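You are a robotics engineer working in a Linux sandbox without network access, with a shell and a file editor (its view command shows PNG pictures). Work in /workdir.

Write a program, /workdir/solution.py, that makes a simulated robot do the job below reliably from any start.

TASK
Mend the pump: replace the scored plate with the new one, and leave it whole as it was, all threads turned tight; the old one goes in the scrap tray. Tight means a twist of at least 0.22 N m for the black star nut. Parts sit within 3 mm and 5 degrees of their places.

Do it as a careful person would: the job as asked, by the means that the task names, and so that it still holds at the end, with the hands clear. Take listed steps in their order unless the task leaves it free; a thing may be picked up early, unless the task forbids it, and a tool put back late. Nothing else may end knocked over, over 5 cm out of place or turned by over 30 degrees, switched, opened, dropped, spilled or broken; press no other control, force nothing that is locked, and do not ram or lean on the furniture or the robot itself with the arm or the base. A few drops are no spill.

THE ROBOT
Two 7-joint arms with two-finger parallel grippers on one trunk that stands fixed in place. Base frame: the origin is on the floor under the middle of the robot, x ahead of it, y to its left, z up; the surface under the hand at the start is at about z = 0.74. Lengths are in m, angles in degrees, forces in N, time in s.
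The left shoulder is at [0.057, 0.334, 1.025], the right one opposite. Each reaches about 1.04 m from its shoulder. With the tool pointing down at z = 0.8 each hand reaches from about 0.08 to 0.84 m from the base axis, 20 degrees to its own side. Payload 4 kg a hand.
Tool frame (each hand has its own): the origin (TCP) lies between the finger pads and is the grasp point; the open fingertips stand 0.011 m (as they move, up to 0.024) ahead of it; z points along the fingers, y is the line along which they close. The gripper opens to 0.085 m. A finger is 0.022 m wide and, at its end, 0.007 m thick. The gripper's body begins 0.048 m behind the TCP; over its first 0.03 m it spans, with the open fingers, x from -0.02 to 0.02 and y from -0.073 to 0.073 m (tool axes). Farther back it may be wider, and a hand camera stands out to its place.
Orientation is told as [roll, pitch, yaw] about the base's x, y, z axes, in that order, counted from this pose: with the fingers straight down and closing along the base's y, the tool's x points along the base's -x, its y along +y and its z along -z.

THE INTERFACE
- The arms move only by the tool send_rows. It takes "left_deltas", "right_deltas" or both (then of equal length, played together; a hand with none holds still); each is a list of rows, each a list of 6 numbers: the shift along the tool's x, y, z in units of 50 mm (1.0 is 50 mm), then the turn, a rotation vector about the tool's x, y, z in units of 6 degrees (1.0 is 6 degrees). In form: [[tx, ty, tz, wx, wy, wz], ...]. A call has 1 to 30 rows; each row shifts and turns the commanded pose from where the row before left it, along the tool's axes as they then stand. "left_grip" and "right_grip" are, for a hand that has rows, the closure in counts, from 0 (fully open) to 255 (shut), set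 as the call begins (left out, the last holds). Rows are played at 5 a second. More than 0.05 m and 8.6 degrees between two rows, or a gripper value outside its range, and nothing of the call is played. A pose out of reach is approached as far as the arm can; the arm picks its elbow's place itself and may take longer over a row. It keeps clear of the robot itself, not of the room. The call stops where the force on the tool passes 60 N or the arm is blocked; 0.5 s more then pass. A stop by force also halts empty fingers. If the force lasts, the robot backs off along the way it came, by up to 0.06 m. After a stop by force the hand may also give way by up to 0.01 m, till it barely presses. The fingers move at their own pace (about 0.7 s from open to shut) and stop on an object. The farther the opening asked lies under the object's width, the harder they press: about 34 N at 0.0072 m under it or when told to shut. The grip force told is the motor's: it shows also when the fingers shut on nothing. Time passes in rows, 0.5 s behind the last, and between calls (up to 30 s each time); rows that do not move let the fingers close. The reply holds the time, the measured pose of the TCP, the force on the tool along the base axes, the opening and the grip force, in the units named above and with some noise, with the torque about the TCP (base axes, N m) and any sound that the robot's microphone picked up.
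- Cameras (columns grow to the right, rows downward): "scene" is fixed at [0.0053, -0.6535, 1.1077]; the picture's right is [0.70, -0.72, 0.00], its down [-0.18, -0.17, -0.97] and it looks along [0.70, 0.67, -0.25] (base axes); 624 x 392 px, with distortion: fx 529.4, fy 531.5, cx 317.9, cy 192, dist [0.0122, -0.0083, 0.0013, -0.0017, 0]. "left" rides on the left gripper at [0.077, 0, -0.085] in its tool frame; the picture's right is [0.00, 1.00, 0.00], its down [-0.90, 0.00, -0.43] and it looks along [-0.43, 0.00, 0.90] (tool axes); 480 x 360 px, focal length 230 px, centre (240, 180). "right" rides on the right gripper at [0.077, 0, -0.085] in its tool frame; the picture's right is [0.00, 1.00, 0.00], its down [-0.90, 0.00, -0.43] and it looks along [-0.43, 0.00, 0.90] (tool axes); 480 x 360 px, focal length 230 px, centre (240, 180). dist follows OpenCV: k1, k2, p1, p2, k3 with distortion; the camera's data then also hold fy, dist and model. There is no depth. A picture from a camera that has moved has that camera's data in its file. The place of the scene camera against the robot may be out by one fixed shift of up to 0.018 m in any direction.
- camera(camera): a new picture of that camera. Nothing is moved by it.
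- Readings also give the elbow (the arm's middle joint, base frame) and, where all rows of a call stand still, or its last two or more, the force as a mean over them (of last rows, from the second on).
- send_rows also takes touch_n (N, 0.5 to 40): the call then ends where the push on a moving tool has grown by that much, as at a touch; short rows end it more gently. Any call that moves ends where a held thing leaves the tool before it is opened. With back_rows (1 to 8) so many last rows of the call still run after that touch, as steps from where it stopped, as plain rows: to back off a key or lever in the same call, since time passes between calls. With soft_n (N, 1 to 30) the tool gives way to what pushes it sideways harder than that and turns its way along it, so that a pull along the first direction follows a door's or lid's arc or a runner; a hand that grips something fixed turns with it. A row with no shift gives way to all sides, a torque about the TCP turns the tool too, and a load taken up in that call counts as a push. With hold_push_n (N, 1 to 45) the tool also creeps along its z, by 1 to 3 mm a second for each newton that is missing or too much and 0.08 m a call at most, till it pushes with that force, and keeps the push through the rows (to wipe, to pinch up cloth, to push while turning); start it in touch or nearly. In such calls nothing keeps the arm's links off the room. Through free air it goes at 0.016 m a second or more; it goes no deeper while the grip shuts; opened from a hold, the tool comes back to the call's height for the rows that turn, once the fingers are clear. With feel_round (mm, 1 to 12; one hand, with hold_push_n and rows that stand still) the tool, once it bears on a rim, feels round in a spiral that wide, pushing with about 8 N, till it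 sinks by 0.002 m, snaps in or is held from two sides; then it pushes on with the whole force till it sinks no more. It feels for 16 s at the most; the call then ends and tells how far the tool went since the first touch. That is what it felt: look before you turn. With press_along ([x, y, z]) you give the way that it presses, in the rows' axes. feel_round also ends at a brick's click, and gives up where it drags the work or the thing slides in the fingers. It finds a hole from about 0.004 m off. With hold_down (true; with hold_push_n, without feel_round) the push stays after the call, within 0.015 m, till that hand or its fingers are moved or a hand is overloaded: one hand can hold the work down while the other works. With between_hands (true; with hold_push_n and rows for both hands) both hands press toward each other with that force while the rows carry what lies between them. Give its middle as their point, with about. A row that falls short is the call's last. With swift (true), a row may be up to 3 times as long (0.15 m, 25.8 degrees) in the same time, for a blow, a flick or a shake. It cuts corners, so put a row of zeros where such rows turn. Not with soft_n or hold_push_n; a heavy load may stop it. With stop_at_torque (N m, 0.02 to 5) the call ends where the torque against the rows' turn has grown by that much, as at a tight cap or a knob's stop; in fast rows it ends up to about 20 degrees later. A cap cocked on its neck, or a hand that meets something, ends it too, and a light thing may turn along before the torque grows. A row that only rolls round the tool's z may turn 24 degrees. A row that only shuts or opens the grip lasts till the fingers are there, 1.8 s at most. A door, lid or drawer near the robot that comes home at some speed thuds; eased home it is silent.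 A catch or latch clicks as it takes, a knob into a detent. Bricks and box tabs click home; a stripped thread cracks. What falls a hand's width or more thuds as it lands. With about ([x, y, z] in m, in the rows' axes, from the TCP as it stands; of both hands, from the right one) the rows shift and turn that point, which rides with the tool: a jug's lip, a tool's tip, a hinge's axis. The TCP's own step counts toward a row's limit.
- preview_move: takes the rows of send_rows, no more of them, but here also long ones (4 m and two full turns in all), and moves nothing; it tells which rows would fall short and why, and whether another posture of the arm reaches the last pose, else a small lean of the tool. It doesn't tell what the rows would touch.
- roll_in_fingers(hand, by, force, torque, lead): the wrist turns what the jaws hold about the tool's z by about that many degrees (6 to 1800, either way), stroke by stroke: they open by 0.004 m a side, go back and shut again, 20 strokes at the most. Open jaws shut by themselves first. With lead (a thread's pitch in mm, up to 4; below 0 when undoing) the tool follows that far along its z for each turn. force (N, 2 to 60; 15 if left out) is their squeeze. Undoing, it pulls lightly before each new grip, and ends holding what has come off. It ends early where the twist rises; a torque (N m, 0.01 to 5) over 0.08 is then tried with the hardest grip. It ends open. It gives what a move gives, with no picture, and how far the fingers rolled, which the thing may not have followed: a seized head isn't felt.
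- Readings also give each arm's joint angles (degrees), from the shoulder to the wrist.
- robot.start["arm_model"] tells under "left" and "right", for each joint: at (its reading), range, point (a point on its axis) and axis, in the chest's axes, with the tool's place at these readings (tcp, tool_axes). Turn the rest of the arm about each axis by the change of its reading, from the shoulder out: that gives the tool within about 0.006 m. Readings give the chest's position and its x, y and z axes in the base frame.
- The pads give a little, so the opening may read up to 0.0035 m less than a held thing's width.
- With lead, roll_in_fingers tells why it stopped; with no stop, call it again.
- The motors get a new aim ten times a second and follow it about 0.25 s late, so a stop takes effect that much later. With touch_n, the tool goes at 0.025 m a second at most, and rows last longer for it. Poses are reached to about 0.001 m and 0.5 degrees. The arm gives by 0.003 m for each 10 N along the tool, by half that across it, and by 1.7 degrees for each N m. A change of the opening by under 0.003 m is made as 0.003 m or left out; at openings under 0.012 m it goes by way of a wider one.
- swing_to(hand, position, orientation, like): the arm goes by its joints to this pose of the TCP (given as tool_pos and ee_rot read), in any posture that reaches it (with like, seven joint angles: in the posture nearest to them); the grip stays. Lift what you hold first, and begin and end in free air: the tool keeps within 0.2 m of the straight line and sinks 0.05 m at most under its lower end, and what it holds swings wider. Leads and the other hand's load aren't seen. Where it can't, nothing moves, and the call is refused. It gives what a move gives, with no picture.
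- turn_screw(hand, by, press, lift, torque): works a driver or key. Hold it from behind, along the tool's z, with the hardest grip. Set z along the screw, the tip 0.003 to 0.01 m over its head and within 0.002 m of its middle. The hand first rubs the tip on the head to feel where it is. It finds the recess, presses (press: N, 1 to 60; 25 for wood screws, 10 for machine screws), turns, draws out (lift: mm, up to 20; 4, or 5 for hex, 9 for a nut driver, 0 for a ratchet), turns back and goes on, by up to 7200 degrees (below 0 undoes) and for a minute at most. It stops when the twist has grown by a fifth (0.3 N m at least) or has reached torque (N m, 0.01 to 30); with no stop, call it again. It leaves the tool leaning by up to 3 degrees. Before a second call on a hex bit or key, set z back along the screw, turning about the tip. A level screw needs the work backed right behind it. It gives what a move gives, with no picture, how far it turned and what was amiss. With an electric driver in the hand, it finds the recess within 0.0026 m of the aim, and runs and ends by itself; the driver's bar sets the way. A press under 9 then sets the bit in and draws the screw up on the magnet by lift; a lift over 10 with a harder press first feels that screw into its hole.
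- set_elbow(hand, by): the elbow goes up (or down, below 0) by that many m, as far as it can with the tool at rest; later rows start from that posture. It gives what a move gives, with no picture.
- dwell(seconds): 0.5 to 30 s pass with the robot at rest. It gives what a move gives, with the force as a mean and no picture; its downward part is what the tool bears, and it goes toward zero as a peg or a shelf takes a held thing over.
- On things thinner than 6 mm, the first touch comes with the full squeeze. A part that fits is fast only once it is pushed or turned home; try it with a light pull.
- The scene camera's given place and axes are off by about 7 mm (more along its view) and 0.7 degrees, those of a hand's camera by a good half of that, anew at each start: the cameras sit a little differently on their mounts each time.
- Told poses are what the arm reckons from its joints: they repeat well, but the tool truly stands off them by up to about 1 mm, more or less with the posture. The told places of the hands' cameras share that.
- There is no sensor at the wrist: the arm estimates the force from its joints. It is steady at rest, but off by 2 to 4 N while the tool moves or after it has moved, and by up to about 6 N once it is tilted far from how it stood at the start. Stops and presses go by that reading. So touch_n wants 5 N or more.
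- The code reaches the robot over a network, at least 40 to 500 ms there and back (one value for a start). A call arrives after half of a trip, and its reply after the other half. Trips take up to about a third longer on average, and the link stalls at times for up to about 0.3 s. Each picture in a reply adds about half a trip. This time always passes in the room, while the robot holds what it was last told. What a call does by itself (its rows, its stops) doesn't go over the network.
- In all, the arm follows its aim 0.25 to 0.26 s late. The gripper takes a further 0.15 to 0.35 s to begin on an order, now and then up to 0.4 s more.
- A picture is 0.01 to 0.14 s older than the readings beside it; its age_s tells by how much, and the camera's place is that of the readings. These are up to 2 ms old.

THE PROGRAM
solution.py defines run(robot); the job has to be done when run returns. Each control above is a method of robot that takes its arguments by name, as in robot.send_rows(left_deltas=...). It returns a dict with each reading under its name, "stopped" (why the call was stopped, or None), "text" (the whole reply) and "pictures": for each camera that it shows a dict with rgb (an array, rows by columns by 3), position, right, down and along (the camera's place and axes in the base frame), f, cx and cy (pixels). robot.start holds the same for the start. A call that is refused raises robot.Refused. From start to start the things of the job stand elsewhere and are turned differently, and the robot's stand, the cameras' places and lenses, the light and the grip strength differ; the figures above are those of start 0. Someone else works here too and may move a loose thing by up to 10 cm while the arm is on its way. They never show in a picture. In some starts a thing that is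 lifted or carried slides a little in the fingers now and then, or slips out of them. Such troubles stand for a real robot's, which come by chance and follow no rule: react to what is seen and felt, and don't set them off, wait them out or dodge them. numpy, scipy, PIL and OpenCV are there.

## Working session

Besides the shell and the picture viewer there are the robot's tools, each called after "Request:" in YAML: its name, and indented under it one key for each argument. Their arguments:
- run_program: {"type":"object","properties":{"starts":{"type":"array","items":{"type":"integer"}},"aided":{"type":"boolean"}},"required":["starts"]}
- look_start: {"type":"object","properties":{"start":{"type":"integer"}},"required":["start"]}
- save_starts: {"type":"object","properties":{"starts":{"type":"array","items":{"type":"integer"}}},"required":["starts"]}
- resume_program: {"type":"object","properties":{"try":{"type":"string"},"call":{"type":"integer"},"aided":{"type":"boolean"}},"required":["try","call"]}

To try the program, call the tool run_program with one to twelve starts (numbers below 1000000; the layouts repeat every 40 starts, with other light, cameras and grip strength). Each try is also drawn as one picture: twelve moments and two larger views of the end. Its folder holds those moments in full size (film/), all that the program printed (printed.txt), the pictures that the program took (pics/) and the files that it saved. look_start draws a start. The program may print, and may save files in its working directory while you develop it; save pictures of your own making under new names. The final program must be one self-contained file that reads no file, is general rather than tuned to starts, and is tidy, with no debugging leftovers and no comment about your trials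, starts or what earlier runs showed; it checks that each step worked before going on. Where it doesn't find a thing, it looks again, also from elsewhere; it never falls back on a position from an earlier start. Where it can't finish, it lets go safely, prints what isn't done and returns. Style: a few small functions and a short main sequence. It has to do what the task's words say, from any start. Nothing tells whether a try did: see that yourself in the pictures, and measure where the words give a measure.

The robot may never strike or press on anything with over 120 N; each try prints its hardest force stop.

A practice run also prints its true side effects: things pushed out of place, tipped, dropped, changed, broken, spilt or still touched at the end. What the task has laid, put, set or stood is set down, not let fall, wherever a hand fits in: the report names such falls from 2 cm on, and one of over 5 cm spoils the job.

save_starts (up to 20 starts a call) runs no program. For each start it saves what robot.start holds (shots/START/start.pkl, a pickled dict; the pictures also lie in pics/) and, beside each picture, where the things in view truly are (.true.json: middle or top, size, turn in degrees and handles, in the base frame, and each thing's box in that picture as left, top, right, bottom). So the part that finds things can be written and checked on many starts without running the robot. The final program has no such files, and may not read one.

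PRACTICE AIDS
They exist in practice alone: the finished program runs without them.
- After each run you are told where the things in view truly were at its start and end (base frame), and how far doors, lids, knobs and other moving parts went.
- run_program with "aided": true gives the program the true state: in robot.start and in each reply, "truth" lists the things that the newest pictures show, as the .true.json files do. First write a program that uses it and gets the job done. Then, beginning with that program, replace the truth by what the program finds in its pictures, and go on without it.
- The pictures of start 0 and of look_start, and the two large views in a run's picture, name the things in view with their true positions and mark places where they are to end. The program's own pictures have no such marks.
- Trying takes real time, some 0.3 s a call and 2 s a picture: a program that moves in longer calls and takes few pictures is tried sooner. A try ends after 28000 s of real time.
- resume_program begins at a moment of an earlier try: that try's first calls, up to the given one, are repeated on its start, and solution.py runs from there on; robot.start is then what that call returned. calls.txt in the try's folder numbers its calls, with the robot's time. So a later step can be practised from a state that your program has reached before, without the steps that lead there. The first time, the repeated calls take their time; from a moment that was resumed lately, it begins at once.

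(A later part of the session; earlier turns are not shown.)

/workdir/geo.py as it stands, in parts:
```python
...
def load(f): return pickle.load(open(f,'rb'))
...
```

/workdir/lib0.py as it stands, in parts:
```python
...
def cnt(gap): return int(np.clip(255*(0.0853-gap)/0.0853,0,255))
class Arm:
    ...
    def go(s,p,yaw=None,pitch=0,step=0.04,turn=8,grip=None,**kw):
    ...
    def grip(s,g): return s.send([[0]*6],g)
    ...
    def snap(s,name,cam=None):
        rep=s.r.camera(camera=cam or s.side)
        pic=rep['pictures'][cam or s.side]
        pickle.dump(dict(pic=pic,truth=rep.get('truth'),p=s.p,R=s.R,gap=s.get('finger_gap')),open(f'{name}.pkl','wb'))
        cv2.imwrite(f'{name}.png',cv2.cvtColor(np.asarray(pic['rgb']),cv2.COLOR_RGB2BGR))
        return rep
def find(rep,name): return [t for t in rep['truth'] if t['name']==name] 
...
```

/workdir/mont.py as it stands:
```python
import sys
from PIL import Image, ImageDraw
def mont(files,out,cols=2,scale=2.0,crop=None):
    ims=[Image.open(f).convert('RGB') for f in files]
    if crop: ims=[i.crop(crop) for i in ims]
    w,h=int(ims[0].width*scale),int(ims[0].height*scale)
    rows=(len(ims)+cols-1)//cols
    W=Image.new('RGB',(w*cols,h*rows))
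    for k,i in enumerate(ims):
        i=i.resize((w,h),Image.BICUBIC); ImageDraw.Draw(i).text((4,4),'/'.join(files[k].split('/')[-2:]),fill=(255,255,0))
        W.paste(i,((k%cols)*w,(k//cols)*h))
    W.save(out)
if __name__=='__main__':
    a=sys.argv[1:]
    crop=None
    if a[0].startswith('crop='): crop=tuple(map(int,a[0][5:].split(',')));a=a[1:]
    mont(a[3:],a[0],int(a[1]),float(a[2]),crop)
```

```bash
cd /workdir; d=$(ls -d runs/* | tail -1); echo $d; cut -c1-200 $d/printed.txt | grep -v '^over' | sed 's/stopped in row.*/TOUCH/'
```

```text
runs/008_start0
 t 487.0 p [0.4997 0.1816 1.    ] r [-0.2 10.2 10.1] F [ 0.8 -0.2  0.4] T [ 0.   -0.01  0.12] gap 0.0853 0.1 q7 128.0  
gripped t 495.5 p [0.5125 0.1789 0.7631] r [-0.2  0.  76.8] F [1.  1.3 2. ] T [-0.37  0.11  0.24] gap 0.054 33.7 q7 55.4  
SHORT [0.512 0.179 0.9  ] [77.  0.  0.] [0.5124 0.1793 0.9004] [77.  -0.1 -0.2] TOUCH
[([0.508, 0.181, 0.745], 79.0, 0)]
down (0.001, 0) left 0.0007 t 506.7 p [0.691  0.0703 0.8383] r [-0.1  0.1 89.9] F [0.2 2.3 2.3] T [-0.37 -0.07  0.29] gap 0.0 25.1 q7 58.0 TOUCH
[([0.508, 0.181, 0.745], 79.0, 0)]
down (0, 0.001) left 0.0010 t 516.0 p [0.6899 0.0714 0.8386] r [-0.1  0.1 90. ] F [ 0.5 -0.4  1.3] T [0.21 0.16 0.12] gap 0.0 25.5 q7 58.1 TOUCH
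[([0.508, 0.181, 0.745], 79.0, 0)]
down (0, 0.002) left 0.0010 t 525.0 p [0.69   0.0714 0.8386] r [ 0.1 -0.1 89.9] F [-1.2 -2.   7.9] T [-0.08  0.27  0.29] gap 0.0 25.3 q7 58.5  
[([0.508, 0.181, 0.745], 79.0, 0)]
SHORT [0.69   0.072  0.8956] [89.9 -0.1  0.1] [0.69   0.0733 0.8912] [89.9 -0.2  0.2] None {'stopped': None, 'clock': 528.2}
down (0.002, 0) left 0.0244 t 532.7 p [0.6925 0.0704 0.862 ] r [-0.1  0.1 89.9] F [-0.7  1.5  0.6] T [-0.16 -0.15  0.24] gap 0.0 25.7 q7 59.4 TOUCH
[([0.508, 0.181, 0.745], 79.0, 0)]
down (0, 0) left 0.0008 t 541.1 p [0.6892 0.0703 0.8384] r [-0.3 -0.1 90.4] F [2.1 1.2 1.6] T [-0.02  0.25  0.32] gap 0.0 25.7 q7 58.0 TOUCH
[([0.508, 0.181, 0.745], 79.0, 0)]
[([0.508, 0.181, 0.745], 79.0, 0)]
gripped t 552.2 p [ 0.4987 -0.0209  0.7673] r [ 0.3  0.2 89.9] F [1.4 1.3 0.6] T [-0.14  0.31  0.34] gap 0.0 27.1 q7 34.3  
[([0.499, 0.06, 0.749], -100.0, 0), ([0.462, -0.091, 0.749], -51.0, 0)]
down (0.001, 0) left 0.0141 t 560.0 p [0.691  0.0529 0.8648] r [ 0.4  0.1 89.9] F [0.2 1.2 1.2] T [0.1  0.06 0.33] gap 0.0 27.3 q7 59.5 TOUCH
[([0.499, 0.06, 0.749], -100.0, 0), ([0.462, -0.091, 0.749], -51.0, 0)]
down (0, 0.001) left 0.0142 t 564.5 p [0.6909 0.0534 0.8649] r [ 0.  -0.2 89.9] F [-0.1  1.4  0.6] T [-0.12  0.2   0.18] gap 0.0 27.6 q7 59.2 TOUCH
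[([0.499, 0.06, 0.749], -100.0, 0), ([0.462, -0.091, 0.749], -51.0, 0)]
down (0, 0.002) left 0.0144 t 569.0 p [0.6893 0.0549 0.8651] r [ 0.  -0.2 89.9] F [0.5 0.8 3. ] T [-0.13  0.07  0.33] gap 0.0 27.3 q7 59.1 TOUCH
[([0.499, 0.06, 0.749], -100.0, 0), ([0.462, -0.091, 0.749], -51.0, 0)]
down (0.002, 0) left 0.0140 t 573.6 p [0.6925 0.053  0.8647] r [ 0.   0.5 89.9] F [0.2 0.3 1.6] T [0.05 0.07 0.04] gap 0.0 27.5 q7 59.6 TOUCH
[([0.499, 0.06, 0.749], -100.0, 0), ([0.462, -0.091, 0.749], -51.0, 0)]
down (0, 0) left 0.0140 t 578.1 p [0.6891 0.0534 0.8647] r [ 0.  -0.2 90.4] F [0.9 0.8 1.3] T [-0.3   0.04  0.21] gap 0.0 27.7 q7 58.6 TOUCH
[([0.499, 0.06, 0.749], -100.0, 0), ([0.462, -0.091, 0.749], -51.0, 0)]
[([0.499, 0.06, 0.749], -100.0, 0), ([0.462, -0.091, 0.749], -51.0, 0)]
gripped t 587.9 p [0.4988 0.0599 0.7651] r [  0.1   0.1 124.8] F [ 1.6 -0.3 -0.9] T [0.05 0.29 0.22] gap 0.0313 34.2 q7 10.3  
[([0.69, 0.086, 0.86], -90.0, 0), ([0.462, -0.091, 0.749], -51.0, 0)]
down (0, 0) left -0.0053 t 596.0 p [0.6903 0.0869 0.8454] r [ -0.2   0.1 134.7] F [-0.8  0.6  1.3] T [-0.03 -0.11  0.35] gap 0.0313 33.7 q7 19.2  
[([0.69, 0.087, 0.829], -90.0, 0), ([0.462, -0.091, 0.749], -51.0, 0)]
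 t 597.4 p [0.6903 0.0869 0.8453] r [ -0.2   0.1 134.7] F [-0.4  0.1  1.2] T [-0.03 -0.12  0.35] gap 0.0382 0.0 q7 19.2  
[([0.69, 0.087, 0.824], -90.0, 0), ([0.462, -0.091, 0.749], -51.0, 0)]
gripped t 608.1 p [0.5303 0.3603 0.7609] r [ 0.1 -0.1 90. ] F [ 0.5 -0.1  0.7] T [-0.11  0.15  0.55] gap 0.054 33.4 q7 70.1  
[([0.69, 0.071, 0.883], -90.0, 0)]
down (0, 0) left 0.0227 t 617.2 p [0.6905 0.0705 0.8703] r [ 0.  -0.1 90. ] F [ 0.   1.3 -0.4] T [-0.24  0.16  0.25] gap 0.054 33.5 q7 60.1 TOUCH
[([0.69, 0.071, 0.858], -90.0, 0)]
[([0.691, 0.071, 0.858], -90.0, 0)]
gripped t 628.4 p [0.4007 0.3596 0.7621] r [ 0.1  0.  90. ] F [-1.3  0.9 -0.1] T [ 0.08 -0.15  0.2 ] gap 0.054 33.8 q7 65.4  
[([0.69, 0.071, 0.88], -90.0, 0)]
down (0, 0) left 0.0236 t 637.5 p [0.6901 0.0695 0.8892] r [ 0.   0.  89.9] F [-0.3 -0.4  0.7] T [-0.11  0.07  0.36] gap 0.054 33.9 q7 60.3 TOUCH
[([0.69, 0.071, 0.873], -90.0, 0)]
[([0.69, 0.071, 0.873], -90.0, 0)]
gripped t 648.1 p [ 0.401  -0.001   0.7676] r [-0.1  0.1 90.8] F [ 1.4 -0.5 -0.7] T [0.1  0.13 0.34] gap 0.0324 33.7 q7 24.0  
[([0.689, 0.12, 0.877], -89.0, 1), ([0.4, 0.079, 0.748], 91.0, 0)]
down (0.001, 0) left 0.0081 t 660.0 p [0.6902 0.1202 0.8888] r [ -0.1  -0.2 -90.1] F [1.4 0.3 0.9] T [0.02 0.34 0.19] gap 0.0324 34.1 q7 -101.7 TOUCH
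[([0.69, 0.12, 0.869], -89.0, 0), ([0.4, 0.079, 0.748], 91.0, 0)]
down (0, 0.002) left 0.0105 t 664.1 p [0.6905 0.1221 0.8912] r [  0.   -0.2 -90.1] F [-0.2 -0.1  1.6] T [-0.06  0.09  0.17] gap 0.0324 33.9 q7 -101.5 TOUCH
[([0.691, 0.122, 0.871], -89.0, 0), ([0.4, 0.079, 0.748], 91.0, 0)]
down (0, 0) left 0.0081 t 668.2 p [0.69   0.1199 0.8888] r [  0.2   0.2 -90.1] F [0.7 0.5 0.8] T [0.04 0.05 0.24] gap 0.0324 34.4 q7 -101.9 TOUCH
[([0.69, 0.12, 0.869], -89.0, 0), ([0.4, 0.079, 0.748], 91.0, 0)]
{'stopped': None, 'clock': 734.9, 'fingers rolled': 1000.0, 'strokes': 6} [([0.69, 0.12, 0.866], -10.0, 0), ([0.4, 0.079, 0.748], 91.0, 0)]
 t 734.9 p [0.69   0.1205 0.885 ] r [ -0.4   0.1 -10. ] F [ 0.3 -0.3  0.2] T [-0.02  0.03  0.35] gap 0.0482 0.1 q7 160.7  
{'stopped': None, 'clock': 796.6, 'fingers rolled': 720.0, 'strokes': 5} [([0.69, 0.12, 0.864], -11.0, 0), ([0.4, 0.079, 0.748], 91.0, 0)]
 t 796.6 p [0.6903 0.1194 0.8825] r [  0.3   0.3 -10.6] F [ 0.2  0.4 -0.1] T [-0.09 -0.01  0.19] gap 0.0482 0.0 q7 161.4  
{'stopped': 'the twist at the wrist rose to the torque asked for', 'clock': 849.9, 'fingers rolled': 425.0, 'strokes': 5} [([0.69, 0.12, 0.863], -87.0, 0), ([0.4, 0.079, 0.748], 91.0, 0)]
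 t 849.9 p [0.69   0.1206 0.881 ] r [  0.4  -1.1 149.1] F [0.2 1.1 0.7] T [-0.11 -0.07  0.25] gap 0.0482 0.1 q7 12.0 the twist at the wrist rose to the torque asked for 
gripped t 859.9 p [0.3998 0.0787 0.7673] r [-0.1 -0.1 90.8] F [-0.5  0.9  0.9] T [-0.2  -0.27  0.32] gap 0.032 34.1 q7 36.1  
[([0.69, 0.12, 0.863], -87.0, 0), ([0.69, 0.021, 0.881], -90.0, 0)]
down (0, 0) left 0.0049 t 871.2 p [0.69   0.0196 0.8856] r [  0.1   0.  -90.1] F [-0.4 -1.1  1.5] T [0.17 0.01 0.21] gap 0.032 33.8 q7 -111.7 TOUCH
[([0.69, 0.12, 0.863], -87.0, 0), ([0.69, 0.02, 0.869], -90.0, 0)]
{'stopped': None, 'clock': 936.8, 'fingers rolled': 990.0, 'strokes': 6} [([0.69, 0.12, 0.863], -87.0, 0), ([0.69, 0.02, 0.866], 0.0, 0)]
 t 936.8 p [0.6896 0.0196 0.8831] r [ 0.7 -0.1 -0.5] F [-0.1 -1.1  1.2] T [0.05 0.05 0.15] gap 0.0479 0.1 q7 151.7  
{'stopped': None, 'clock': 998.9, 'fingers rolled': 720.0, 'strokes': 5} [([0.69, 0.12, 0.863], -87.0, 0), ([0.69, 0.02, 0.864], 0.0, 0)]
 t 998.9 p [0.6893 0.0206 0.8817] r [ 0.6 -0.3 -0.6] F [0.5 0.9 0.9] T [-0.22  0.02  0.12] gap 0.0479 0.1 q7 150.9  
{'stopped': 'the twist at the wrist rose to the torque asked for', 'clock': 1053.3, 'fingers rolled': 424.0, 'strokes': 5} [([0.69, 0.12, 0.863], -87.0, 0), ([0.69, 0.02, 0.863], -89.0, 0)]
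 t 1053.3 p [0.6899 0.0193 0.8803] r [ -0.7   0.  146.6] F [ 0.2  0.8 -0.2] T [-0.23  0.14  0.13] gap 0.0482 0.1 q7 6.6 the twist at the wrist rose to the torque asked for 
```

```bash
cd /workdir; grep SHORT runs/008_start0/printed.txt | cut -c1-420 | head -3; sed -n 1,20p runs/008_start0/calls.txt | tr '\n' ';'
```

```text
SHORT [0.512 0.179 0.9  ] [77.  0.  0.] [0.5124 0.1793 0.9004] [77.  -0.1 -0.2] stopped in row 7 (left hand): the held thing left the tool; the commanded pose is now the measured one {'stopped': 'stopped in row 7 (left hand): the held thing left the tool; the commanded pose is now the measured one', 'clock': 497.9, 'heard': 'thud', 'stopped in row 7 (left hand)': 'the held thing left the tool; the commanded pose is n
SHORT [0.69   0.072  0.8956] [89.9 -0.1  0.1] [0.69   0.0733 0.8912] [89.9 -0.2  0.2] None {'stopped': None, 'clock': 528.2}
1 2.3 s send_rows;2 3.4 s send_rows;3 3.7 s camera;4 5.0 s send_rows;5 6.4 s send_rows;6 10.9 s send_rows;7 12.7 s send_rows;8 17.2 s send_rows;9 18.2 s send_rows;10 19.5 s send_rows;11 24.0 s send_rows;12 25.4 s send_rows;13 29.8 s send_rows;14 30.9 s send_rows;15 32.2 s send_rows;16 36.8 s send_rows;17 38.5 s send_rows;18 43.4 s send_rows;19 44.3 s send_rows;20 46.2 s send_rows;
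```

View /workdir/runs/008_start0/film.png

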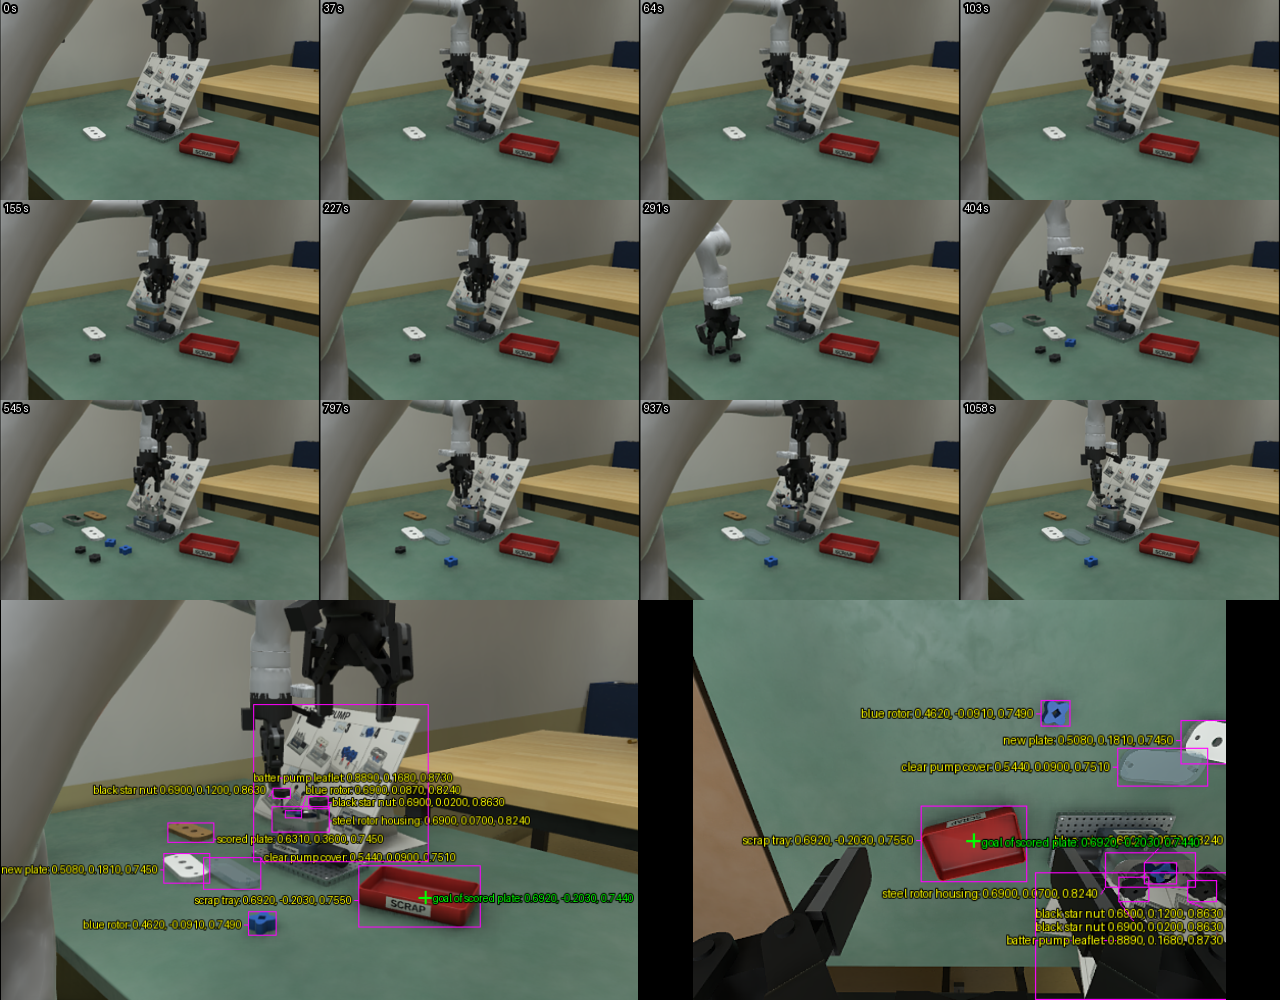

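```bash
cd /workdir/runs/008_start0; ls *.png film; python3 ../../mont.py ../../v/a.png 3 1.3 steel_h.png d.png clear_h.png e.png f0.png f1.png; python3 -c "
import pickle
for n in ['steel_h','d','clear_h','e','f0']:
    d=pickle.load(open(n+'.pkl','rb'))
    print(n,[(t['name'][:6],t['centre'],t['yaw'],t['tilt']) for t in d['truth'] if t['name'][:5] in('steel','clear','blue ')])
"
```

```text
a.png
b.png
black_h.png
blue _h.png
c.png
clear_h.png
d.png
e.png
f0.png
f1.png
film.png
new p_h.png
steel_h.png

film:
00_0s.png
01_37s.png
02_64s.png
03_103s.png
04_155s.png
05_227s.png
06_291s.png
07_404s.png
08_545s.png
09_797s.png
10_937s.png
11_1058s.png
steel_h [('blue r', [0.69, 0.087, 0.824], -90.0, 0), ('blue r', [0.462, -0.091, 0.749], -51.0, 0), ('steel ', [0.69, 0.071, 0.883], -90.0, 0), ('clear ', [0.4, 0.36, 0.746], -90.0, 0)]
d [('blue r', [0.69, 0.087, 0.824], -90.0, 0), ('blue r', [0.462, -0.091, 0.749], -51.0, 0), ('steel ', [0.691, 0.071, 0.858], -90.0, 0), ('clear ', [0.4, 0.36, 0.746], -90.0, 0)]
clear_h [('blue r', [0.69, 0.087, 0.824], -90.0, 0), ('blue r', [0.462, -0.091, 0.749], -51.0, 0), ('steel ', [0.691, 0.071, 0.858], -90.0, 0), ('clear ', [0.69, 0.071, 0.88], -90.0, 0)]
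e [('blue r', [0.69, 0.087, 0.824], -90.0, 0), ('blue r', [0.462, -0.091, 0.749], -51.0, 0), ('steel ', [0.691, 0.071, 0.858], -90.0, 0), ('clear ', [0.69, 0.071, 0.873], -90.0, 0)]
f0 [('blue r', [0.69, 0.087, 0.824], -90.0, 0), ('blue r', [0.462, -0.091, 0.749], -51.0, 0), ('steel ', [0.69, 0.07, 0.824], -90.0, 0), ('clear ', [0.544, 0.09, 0.751], -94.0, 172)]
```

View /workdir/v/a.png

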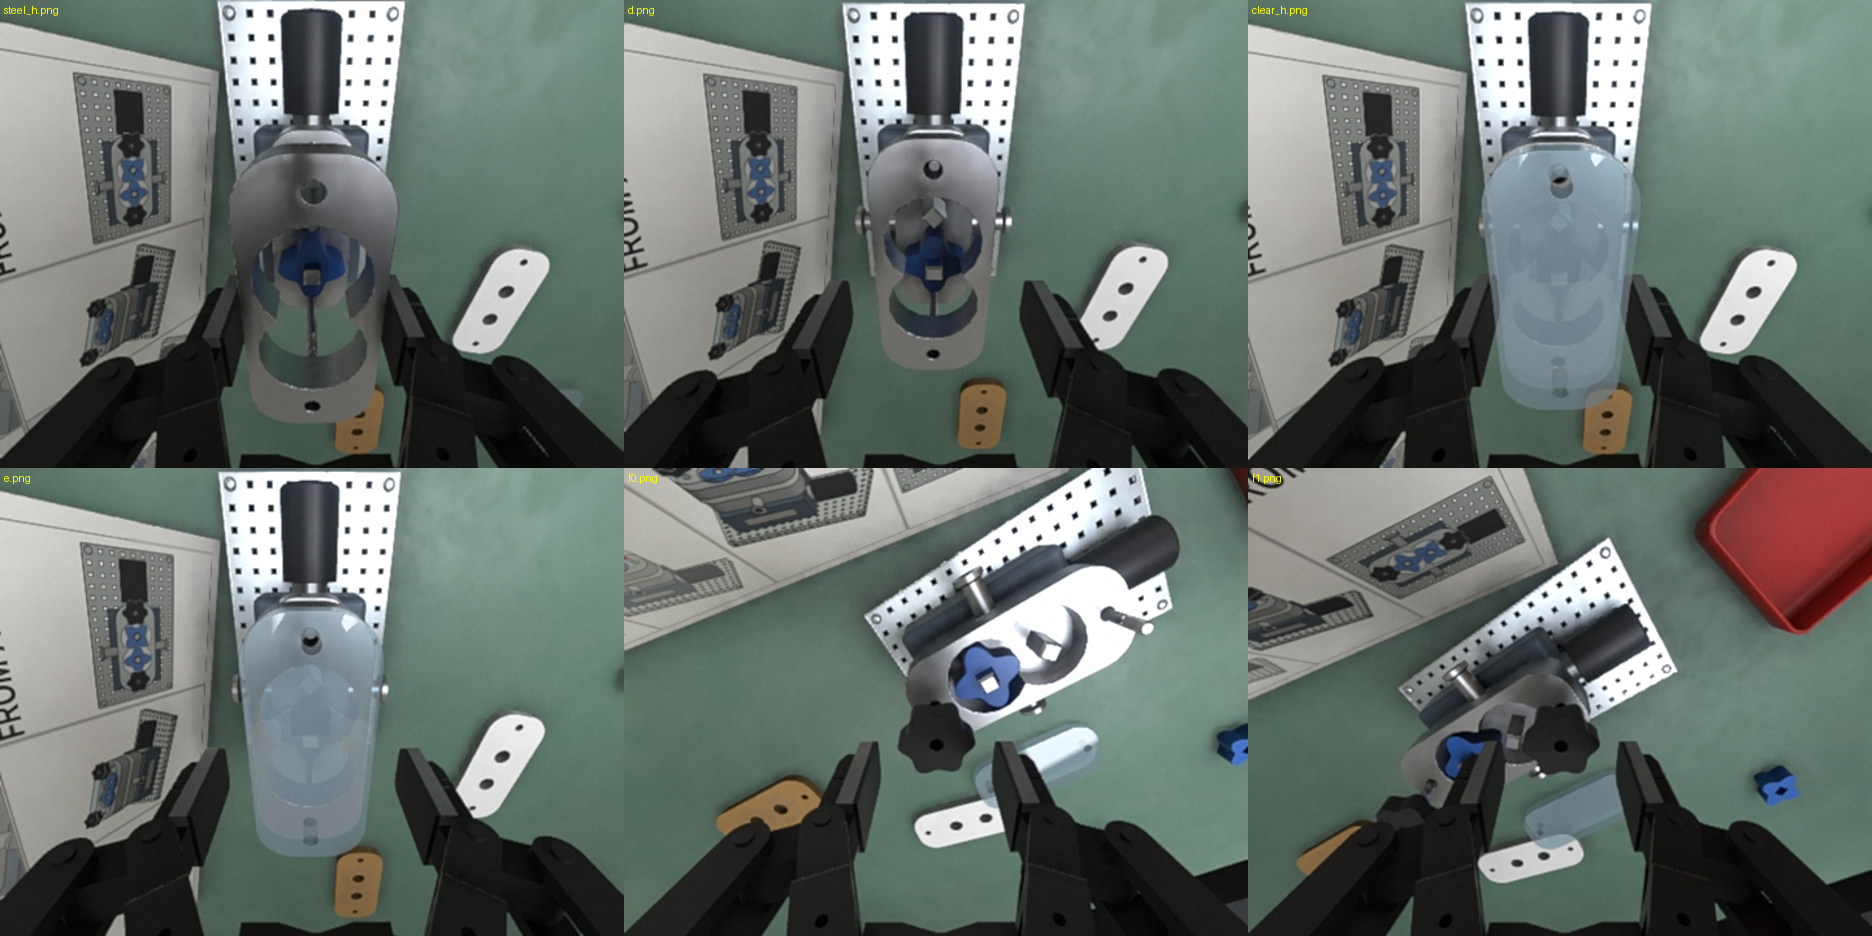

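```bash
cd /workdir
cat lib0.py > solution.py; cat >> solution.py <<'E'
def run(robot):
    c=np.array(find(robot.start,'scored plate')[0]['centre'])
    for side in ('left','right'):
        A=Arm(robot,side);g=A.sg
        A.go([0.42,g*0.33,0.95],g*90)
        for k,gap in enumerate((0.0853,0.054,0.032)):
            A.grip(cnt(gap));A.snap(f'{side}_f{k}')
        A.grip(0)
        sh=np.array([0.057,g*0.334]);d=c[:2]-sh;n=np.linalg.norm(d)
        xy=sh+d*min(1,0.69/n)
        A.go([xy[0]-0.03,xy[1],0.93],g*20)
        for k,yaw in enumerate((20,90,160,220,280)):
            A.go([*xy,0.905],g*yaw,turn=8);A.snap(f'{side}_p{k}')
        A.go([xy[0]-0.05,xy[1]+g*0.04,0.93],g*90);A.snap(f'{side}_p5')
        A.go([0.42,g*0.33,0.98],g*90)
E
```

```text
(no output)
```

Request:
run_program:
  starts: [0,1,4,7,31,30]
  aided: true

```text
start 0: the program ran to its end; ended at 70 s after 44 calls; force stops 0; side effects: none; picture: runs/009_start0/film.png
truly, at the start (base frame, m): new plate middle [0.512, 0.179, 0.745], turned 77.0 degrees; blue rotor middle [0.69, 0.087, 0.834], turned -90.0 degrees; blue rotor middle [0.69, 0.053, 0.834], turned -45.0 degrees; steel rotor housing middle [0.69, 0.07, 0.834], turned -90.0 degrees; clear pump cover middle [0.69, 0.07, 0.849], turned -90.0 degrees; black star nut middle [0.69, 0.12, 0.863], turned -90.0 degrees; black star nut middle [0.69, 0.02, 0.863], turned -90.0 degrees; scored plate middle [0.69, 0.07, 0.82], turned -90.0 degrees; pump scrap top [0.692, -0.203, 0.744], turned -73.0 degrees; scrap tray middle [0.692, -0.203, 0.755], turned -73.0 degrees
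truly, at the end (base frame, m): new plate middle [0.512, 0.179, 0.745], turned 77.0 degrees; blue rotor middle [0.69, 0.087, 0.834], turned -90.0 degrees; blue rotor middle [0.69, 0.053, 0.834], turned -45.0 degrees; steel rotor housing middle [0.69, 0.07, 0.834], turned -90.0 degrees; clear pump cover middle [0.69, 0.07, 0.849], turned -90.0 degrees; black star nut middle [0.69, 0.12, 0.863], turned -90.0 degrees; black star nut middle [0.69, 0.02, 0.863], turned -90.0 degrees; scored plate middle [0.69, 0.07, 0.82], turned -90.0 degrees; pump scrap top [0.692, -0.203, 0.744], turned -73.0 degrees; scrap tray middle [0.692, -0.203, 0.755], turned -73.0 degrees

start 1: the program ran to its end; ended at 64 s after 44 calls; force stops 0; side effects: none; picture: runs/009_start1/film.png
truly, at the start (base frame, m): new plate middle [0.451, 0.15, 0.745], turned -176.0 degrees; blue rotor middle [0.64, 0.037, 0.834], turned -90.0 degrees; blue rotor middle [0.64, 0.003, 0.834], turned -45.0 degrees; steel rotor housing middle [0.64, 0.02, 0.834], turned -90.0 degrees; clear pump cover middle [0.64, 0.02, 0.849], turned -90.0 degrees; black star nut middle [0.64, 0.07, 0.863], turned -90.0 degrees; black star nut middle [0.64, -0.03, 0.863], turned -90.0 degrees; scored plate middle [0.64, 0.02, 0.82], turned -90.0 degrees; pump scrap top [0.699, -0.233, 0.744], turned -50.0 degrees; scrap tray middle [0.699, -0.233, 0.755], turned -50.0 degrees
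truly, at the end (base frame, m): new plate middle [0.451, 0.15, 0.745], turned -176.0 degrees; blue rotor middle [0.64, 0.037, 0.834], turned -90.0 degrees; blue rotor middle [0.64, 0.003, 0.834], turned -45.0 degrees; steel rotor housing middle [0.64, 0.02, 0.834], turned -90.0 degrees; clear pump cover middle [0.64, 0.02, 0.849], turned -90.0 degrees; black star nut middle [0.64, 0.07, 0.863], turned -90.0 degrees; black star nut middle [0.64, -0.03, 0.863], turned -90.0 degrees; scored plate middle [0.64, 0.02, 0.82], turned -90.0 degrees; pump scrap top [0.699, -0.233, 0.744], turned -50.0 degrees; scrap tray middle [0.699, -0.233, 0.755], turned -50.0 degrees

start 4: the program ran to its end; ended at 68 s after 44 calls; force stops 0; side effects: none; picture: runs/009_start4/film.png
truly, at the start (base frame, m): new plate middle [0.638, 0.167, 0.745], turned -67.0 degrees; blue rotor middle [0.69, -0.013, 0.834], turned -90.0 degrees; blue rotor middle [0.69, -0.047, 0.834], turned -45.0 degrees; steel rotor housing middle [0.69, -0.03, 0.834], turned -90.0 degrees; clear pump cover middle [0.69, -0.03, 0.849], turned -90.0 degrees; black star nut middle [0.69, 0.02, 0.863], turned -90.0 degrees; black star nut middle [0.69, -0.08, 0.863], turned -90.0 degrees; scored plate middle [0.69, -0.03, 0.82], turned -90.0 degrees; pump scrap top [0.634, -0.307, 0.744], turned -110.0 degrees; scrap tray middle [0.634, -0.307, 0.755], turned -110.0 degrees
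truly, at the end (base frame, m): new plate middle [0.638, 0.167, 0.745], turned -67.0 degrees; blue rotor middle [0.69, -0.013, 0.834], turned -90.0 degrees; blue rotor middle [0.69, -0.047, 0.834], turned -45.0 degrees; steel rotor housing middle [0.69, -0.03, 0.834], turned -90.0 degrees; clear pump cover middle [0.69, -0.03, 0.849], turned -90.0 degrees; black star nut middle [0.69, 0.02, 0.863], turned -90.0 degrees; black star nut middle [0.69, -0.08, 0.863], turned -90.0 degrees; scored plate middle [0.69, -0.03, 0.82], turned -90.0 degrees; pump scrap top [0.634, -0.307, 0.744], turned -110.0 degrees; scrap tray middle [0.634, -0.307, 0.755], turned -110.0 degrees

start 7: the program ran to its end; ended at 73 s after 44 calls; force stops 0; side effects: none; picture: runs/009_start7/film.png
truly, at the start (base frame, m): new plate middle [0.523, 0.094, 0.745], turned -127.0 degrees; blue rotor middle [0.64, -0.013, 0.834], turned -90.0 degrees; blue rotor middle [0.64, -0.047, 0.834], turned -45.0 degrees; steel rotor housing middle [0.64, -0.03, 0.834], turned -90.0 degrees; clear pump cover middle [0.64, -0.03, 0.849], turned -90.0 degrees; black star nut middle [0.64, 0.02, 0.863], turned -90.0 degrees; black star nut middle [0.64, -0.08, 0.863], turned -90.0 degrees; scored plate middle [0.64, -0.03, 0.82], turned -90.0 degrees; pump scrap top [0.662, -0.328, 0.744], turned -126.0 degrees; scrap tray middle [0.662, -0.328, 0.755], turned -126.0 degrees
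truly, at the end (base frame, m): new plate middle [0.523, 0.094, 0.745], turned -127.0 degrees; blue rotor middle [0.64, -0.013, 0.834], turned -90.0 degrees; blue rotor middle [0.64, -0.047, 0.834], turned -45.0 degrees; steel rotor housing middle [0.64, -0.03, 0.834], turned -90.0 degrees; clear pump cover middle [0.64, -0.03, 0.849], turned -90.0 degrees; black star nut middle [0.64, 0.02, 0.863], turned -90.0 degrees; black star nut middle [0.64, -0.08, 0.863], turned -90.0 degrees; scored plate middle [0.64, -0.03, 0.82], turned -90.0 degrees; pump scrap top [0.662, -0.328, 0.744], turned -126.0 degrees; scrap tray middle [0.662, -0.328, 0.755], turned -126.0 degrees

start 31: the program ran to its end; ended at 62 s after 44 calls; force stops 0; side effects: none; picture: runs/009_start31/film.png
truly, at the start (base frame, m): new plate middle [0.589, 0.165, 0.745], turned -68.0 degrees; blue rotor middle [0.69, 0.187, 0.834], turned -90.0 degrees; blue rotor middle [0.69, 0.153, 0.834], turned -45.0 degrees; steel rotor housing middle [0.69, 0.17, 0.834], turned -90.0 degrees; clear pump cover middle [0.69, 0.17, 0.849], turned -90.0 degrees; black star nut middle [0.69, 0.22, 0.863], turned -90.0 degrees; black star nut middle [0.69, 0.12, 0.863], turned -90.0 degrees; scored plate middle [0.69, 0.17, 0.82], turned -90.0 degrees; pump scrap top [0.696, -0.129, 0.744], turned -89.0 degrees; scrap tray middle [0.696, -0.129, 0.755], turned -89.0 degrees
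truly, at the end (base frame, m): new plate middle [0.589, 0.165, 0.745], turned -68.0 degrees; blue rotor middle [0.69, 0.187, 0.834], turned -90.0 degrees; blue rotor middle [0.69, 0.153, 0.834], turned -45.0 degrees; steel rotor housing middle [0.69, 0.17, 0.834], turned -90.0 degrees; clear pump cover middle [0.69, 0.17, 0.849], turned -90.0 degrees; black star nut middle [0.69, 0.22, 0.863], turned -90.0 degrees; black star nut middle [0.69, 0.12, 0.863], turned -90.0 degrees; scored plate middle [0.69, 0.17, 0.82], turned -90.0 degrees; pump scrap top [0.696, -0.129, 0.744], turned -89.0 degrees; scrap tray middle [0.696, -0.129, 0.755], turned -89.0 degrees

start 30: the program ran to its end; ended at 63 s after 44 calls; force stops 0; side effects: none; picture: runs/009_start30/film.png
truly, at the start (base frame, m): new plate middle [0.614, 0.177, 0.745], turned -165.0 degrees; blue rotor middle [0.69, -0.063, 0.834], turned -90.0 degrees; blue rotor middle [0.69, -0.097, 0.834], turned -45.0 degrees; steel rotor housing middle [0.69, -0.08, 0.834], turned -90.0 degrees; clear pump cover middle [0.69, -0.08, 0.849], turned -90.0 degrees; black star nut middle [0.69, -0.03, 0.863], turned -90.0 degrees; black star nut middle [0.69, -0.13, 0.863], turned -90.0 degrees; scored plate middle [0.69, -0.08, 0.82], turned -90.0 degrees; pump scrap top [0.673, -0.364, 0.744], turned -83.0 degrees; scrap tray middle [0.673, -0.364, 0.755], turned -83.0 degrees
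truly, at the end (base frame, m): new plate middle [0.614, 0.177, 0.745], turned -165.0 degrees; blue rotor middle [0.69, -0.063, 0.834], turned -90.0 degrees; blue rotor middle [0.69, -0.097, 0.834], turned -45.0 degrees; steel rotor housing middle [0.69, -0.08, 0.834], turned -90.0 degrees; clear pump cover middle [0.69, -0.08, 0.849], turned -90.0 degrees; black star nut middle [0.69, -0.03, 0.863], turned -90.0 degrees; black star nut middle [0.69, -0.13, 0.863], turned -90.0 degrees; scored plate middle [0.69, -0.08, 0.82], turned -90.0 degrees; pump scrap top [0.673, -0.364, 0.744], turned -83.0 degrees; scrap tray middle [0.673, -0.364, 0.755], turned -83.0 degrees
```

```bash
cd /workdir; python3 mont.py crop=60,190,420,360 v/a.png 2 2.6 runs/009_start0/left_f0.png runs/009_start0/left_f1.png runs/009_start1/left_f0.png runs/009_start4/right_f2.png runs/009_start7/right_f0.png runs/009_start31/left_f1.png
```

```text
(no output)
```

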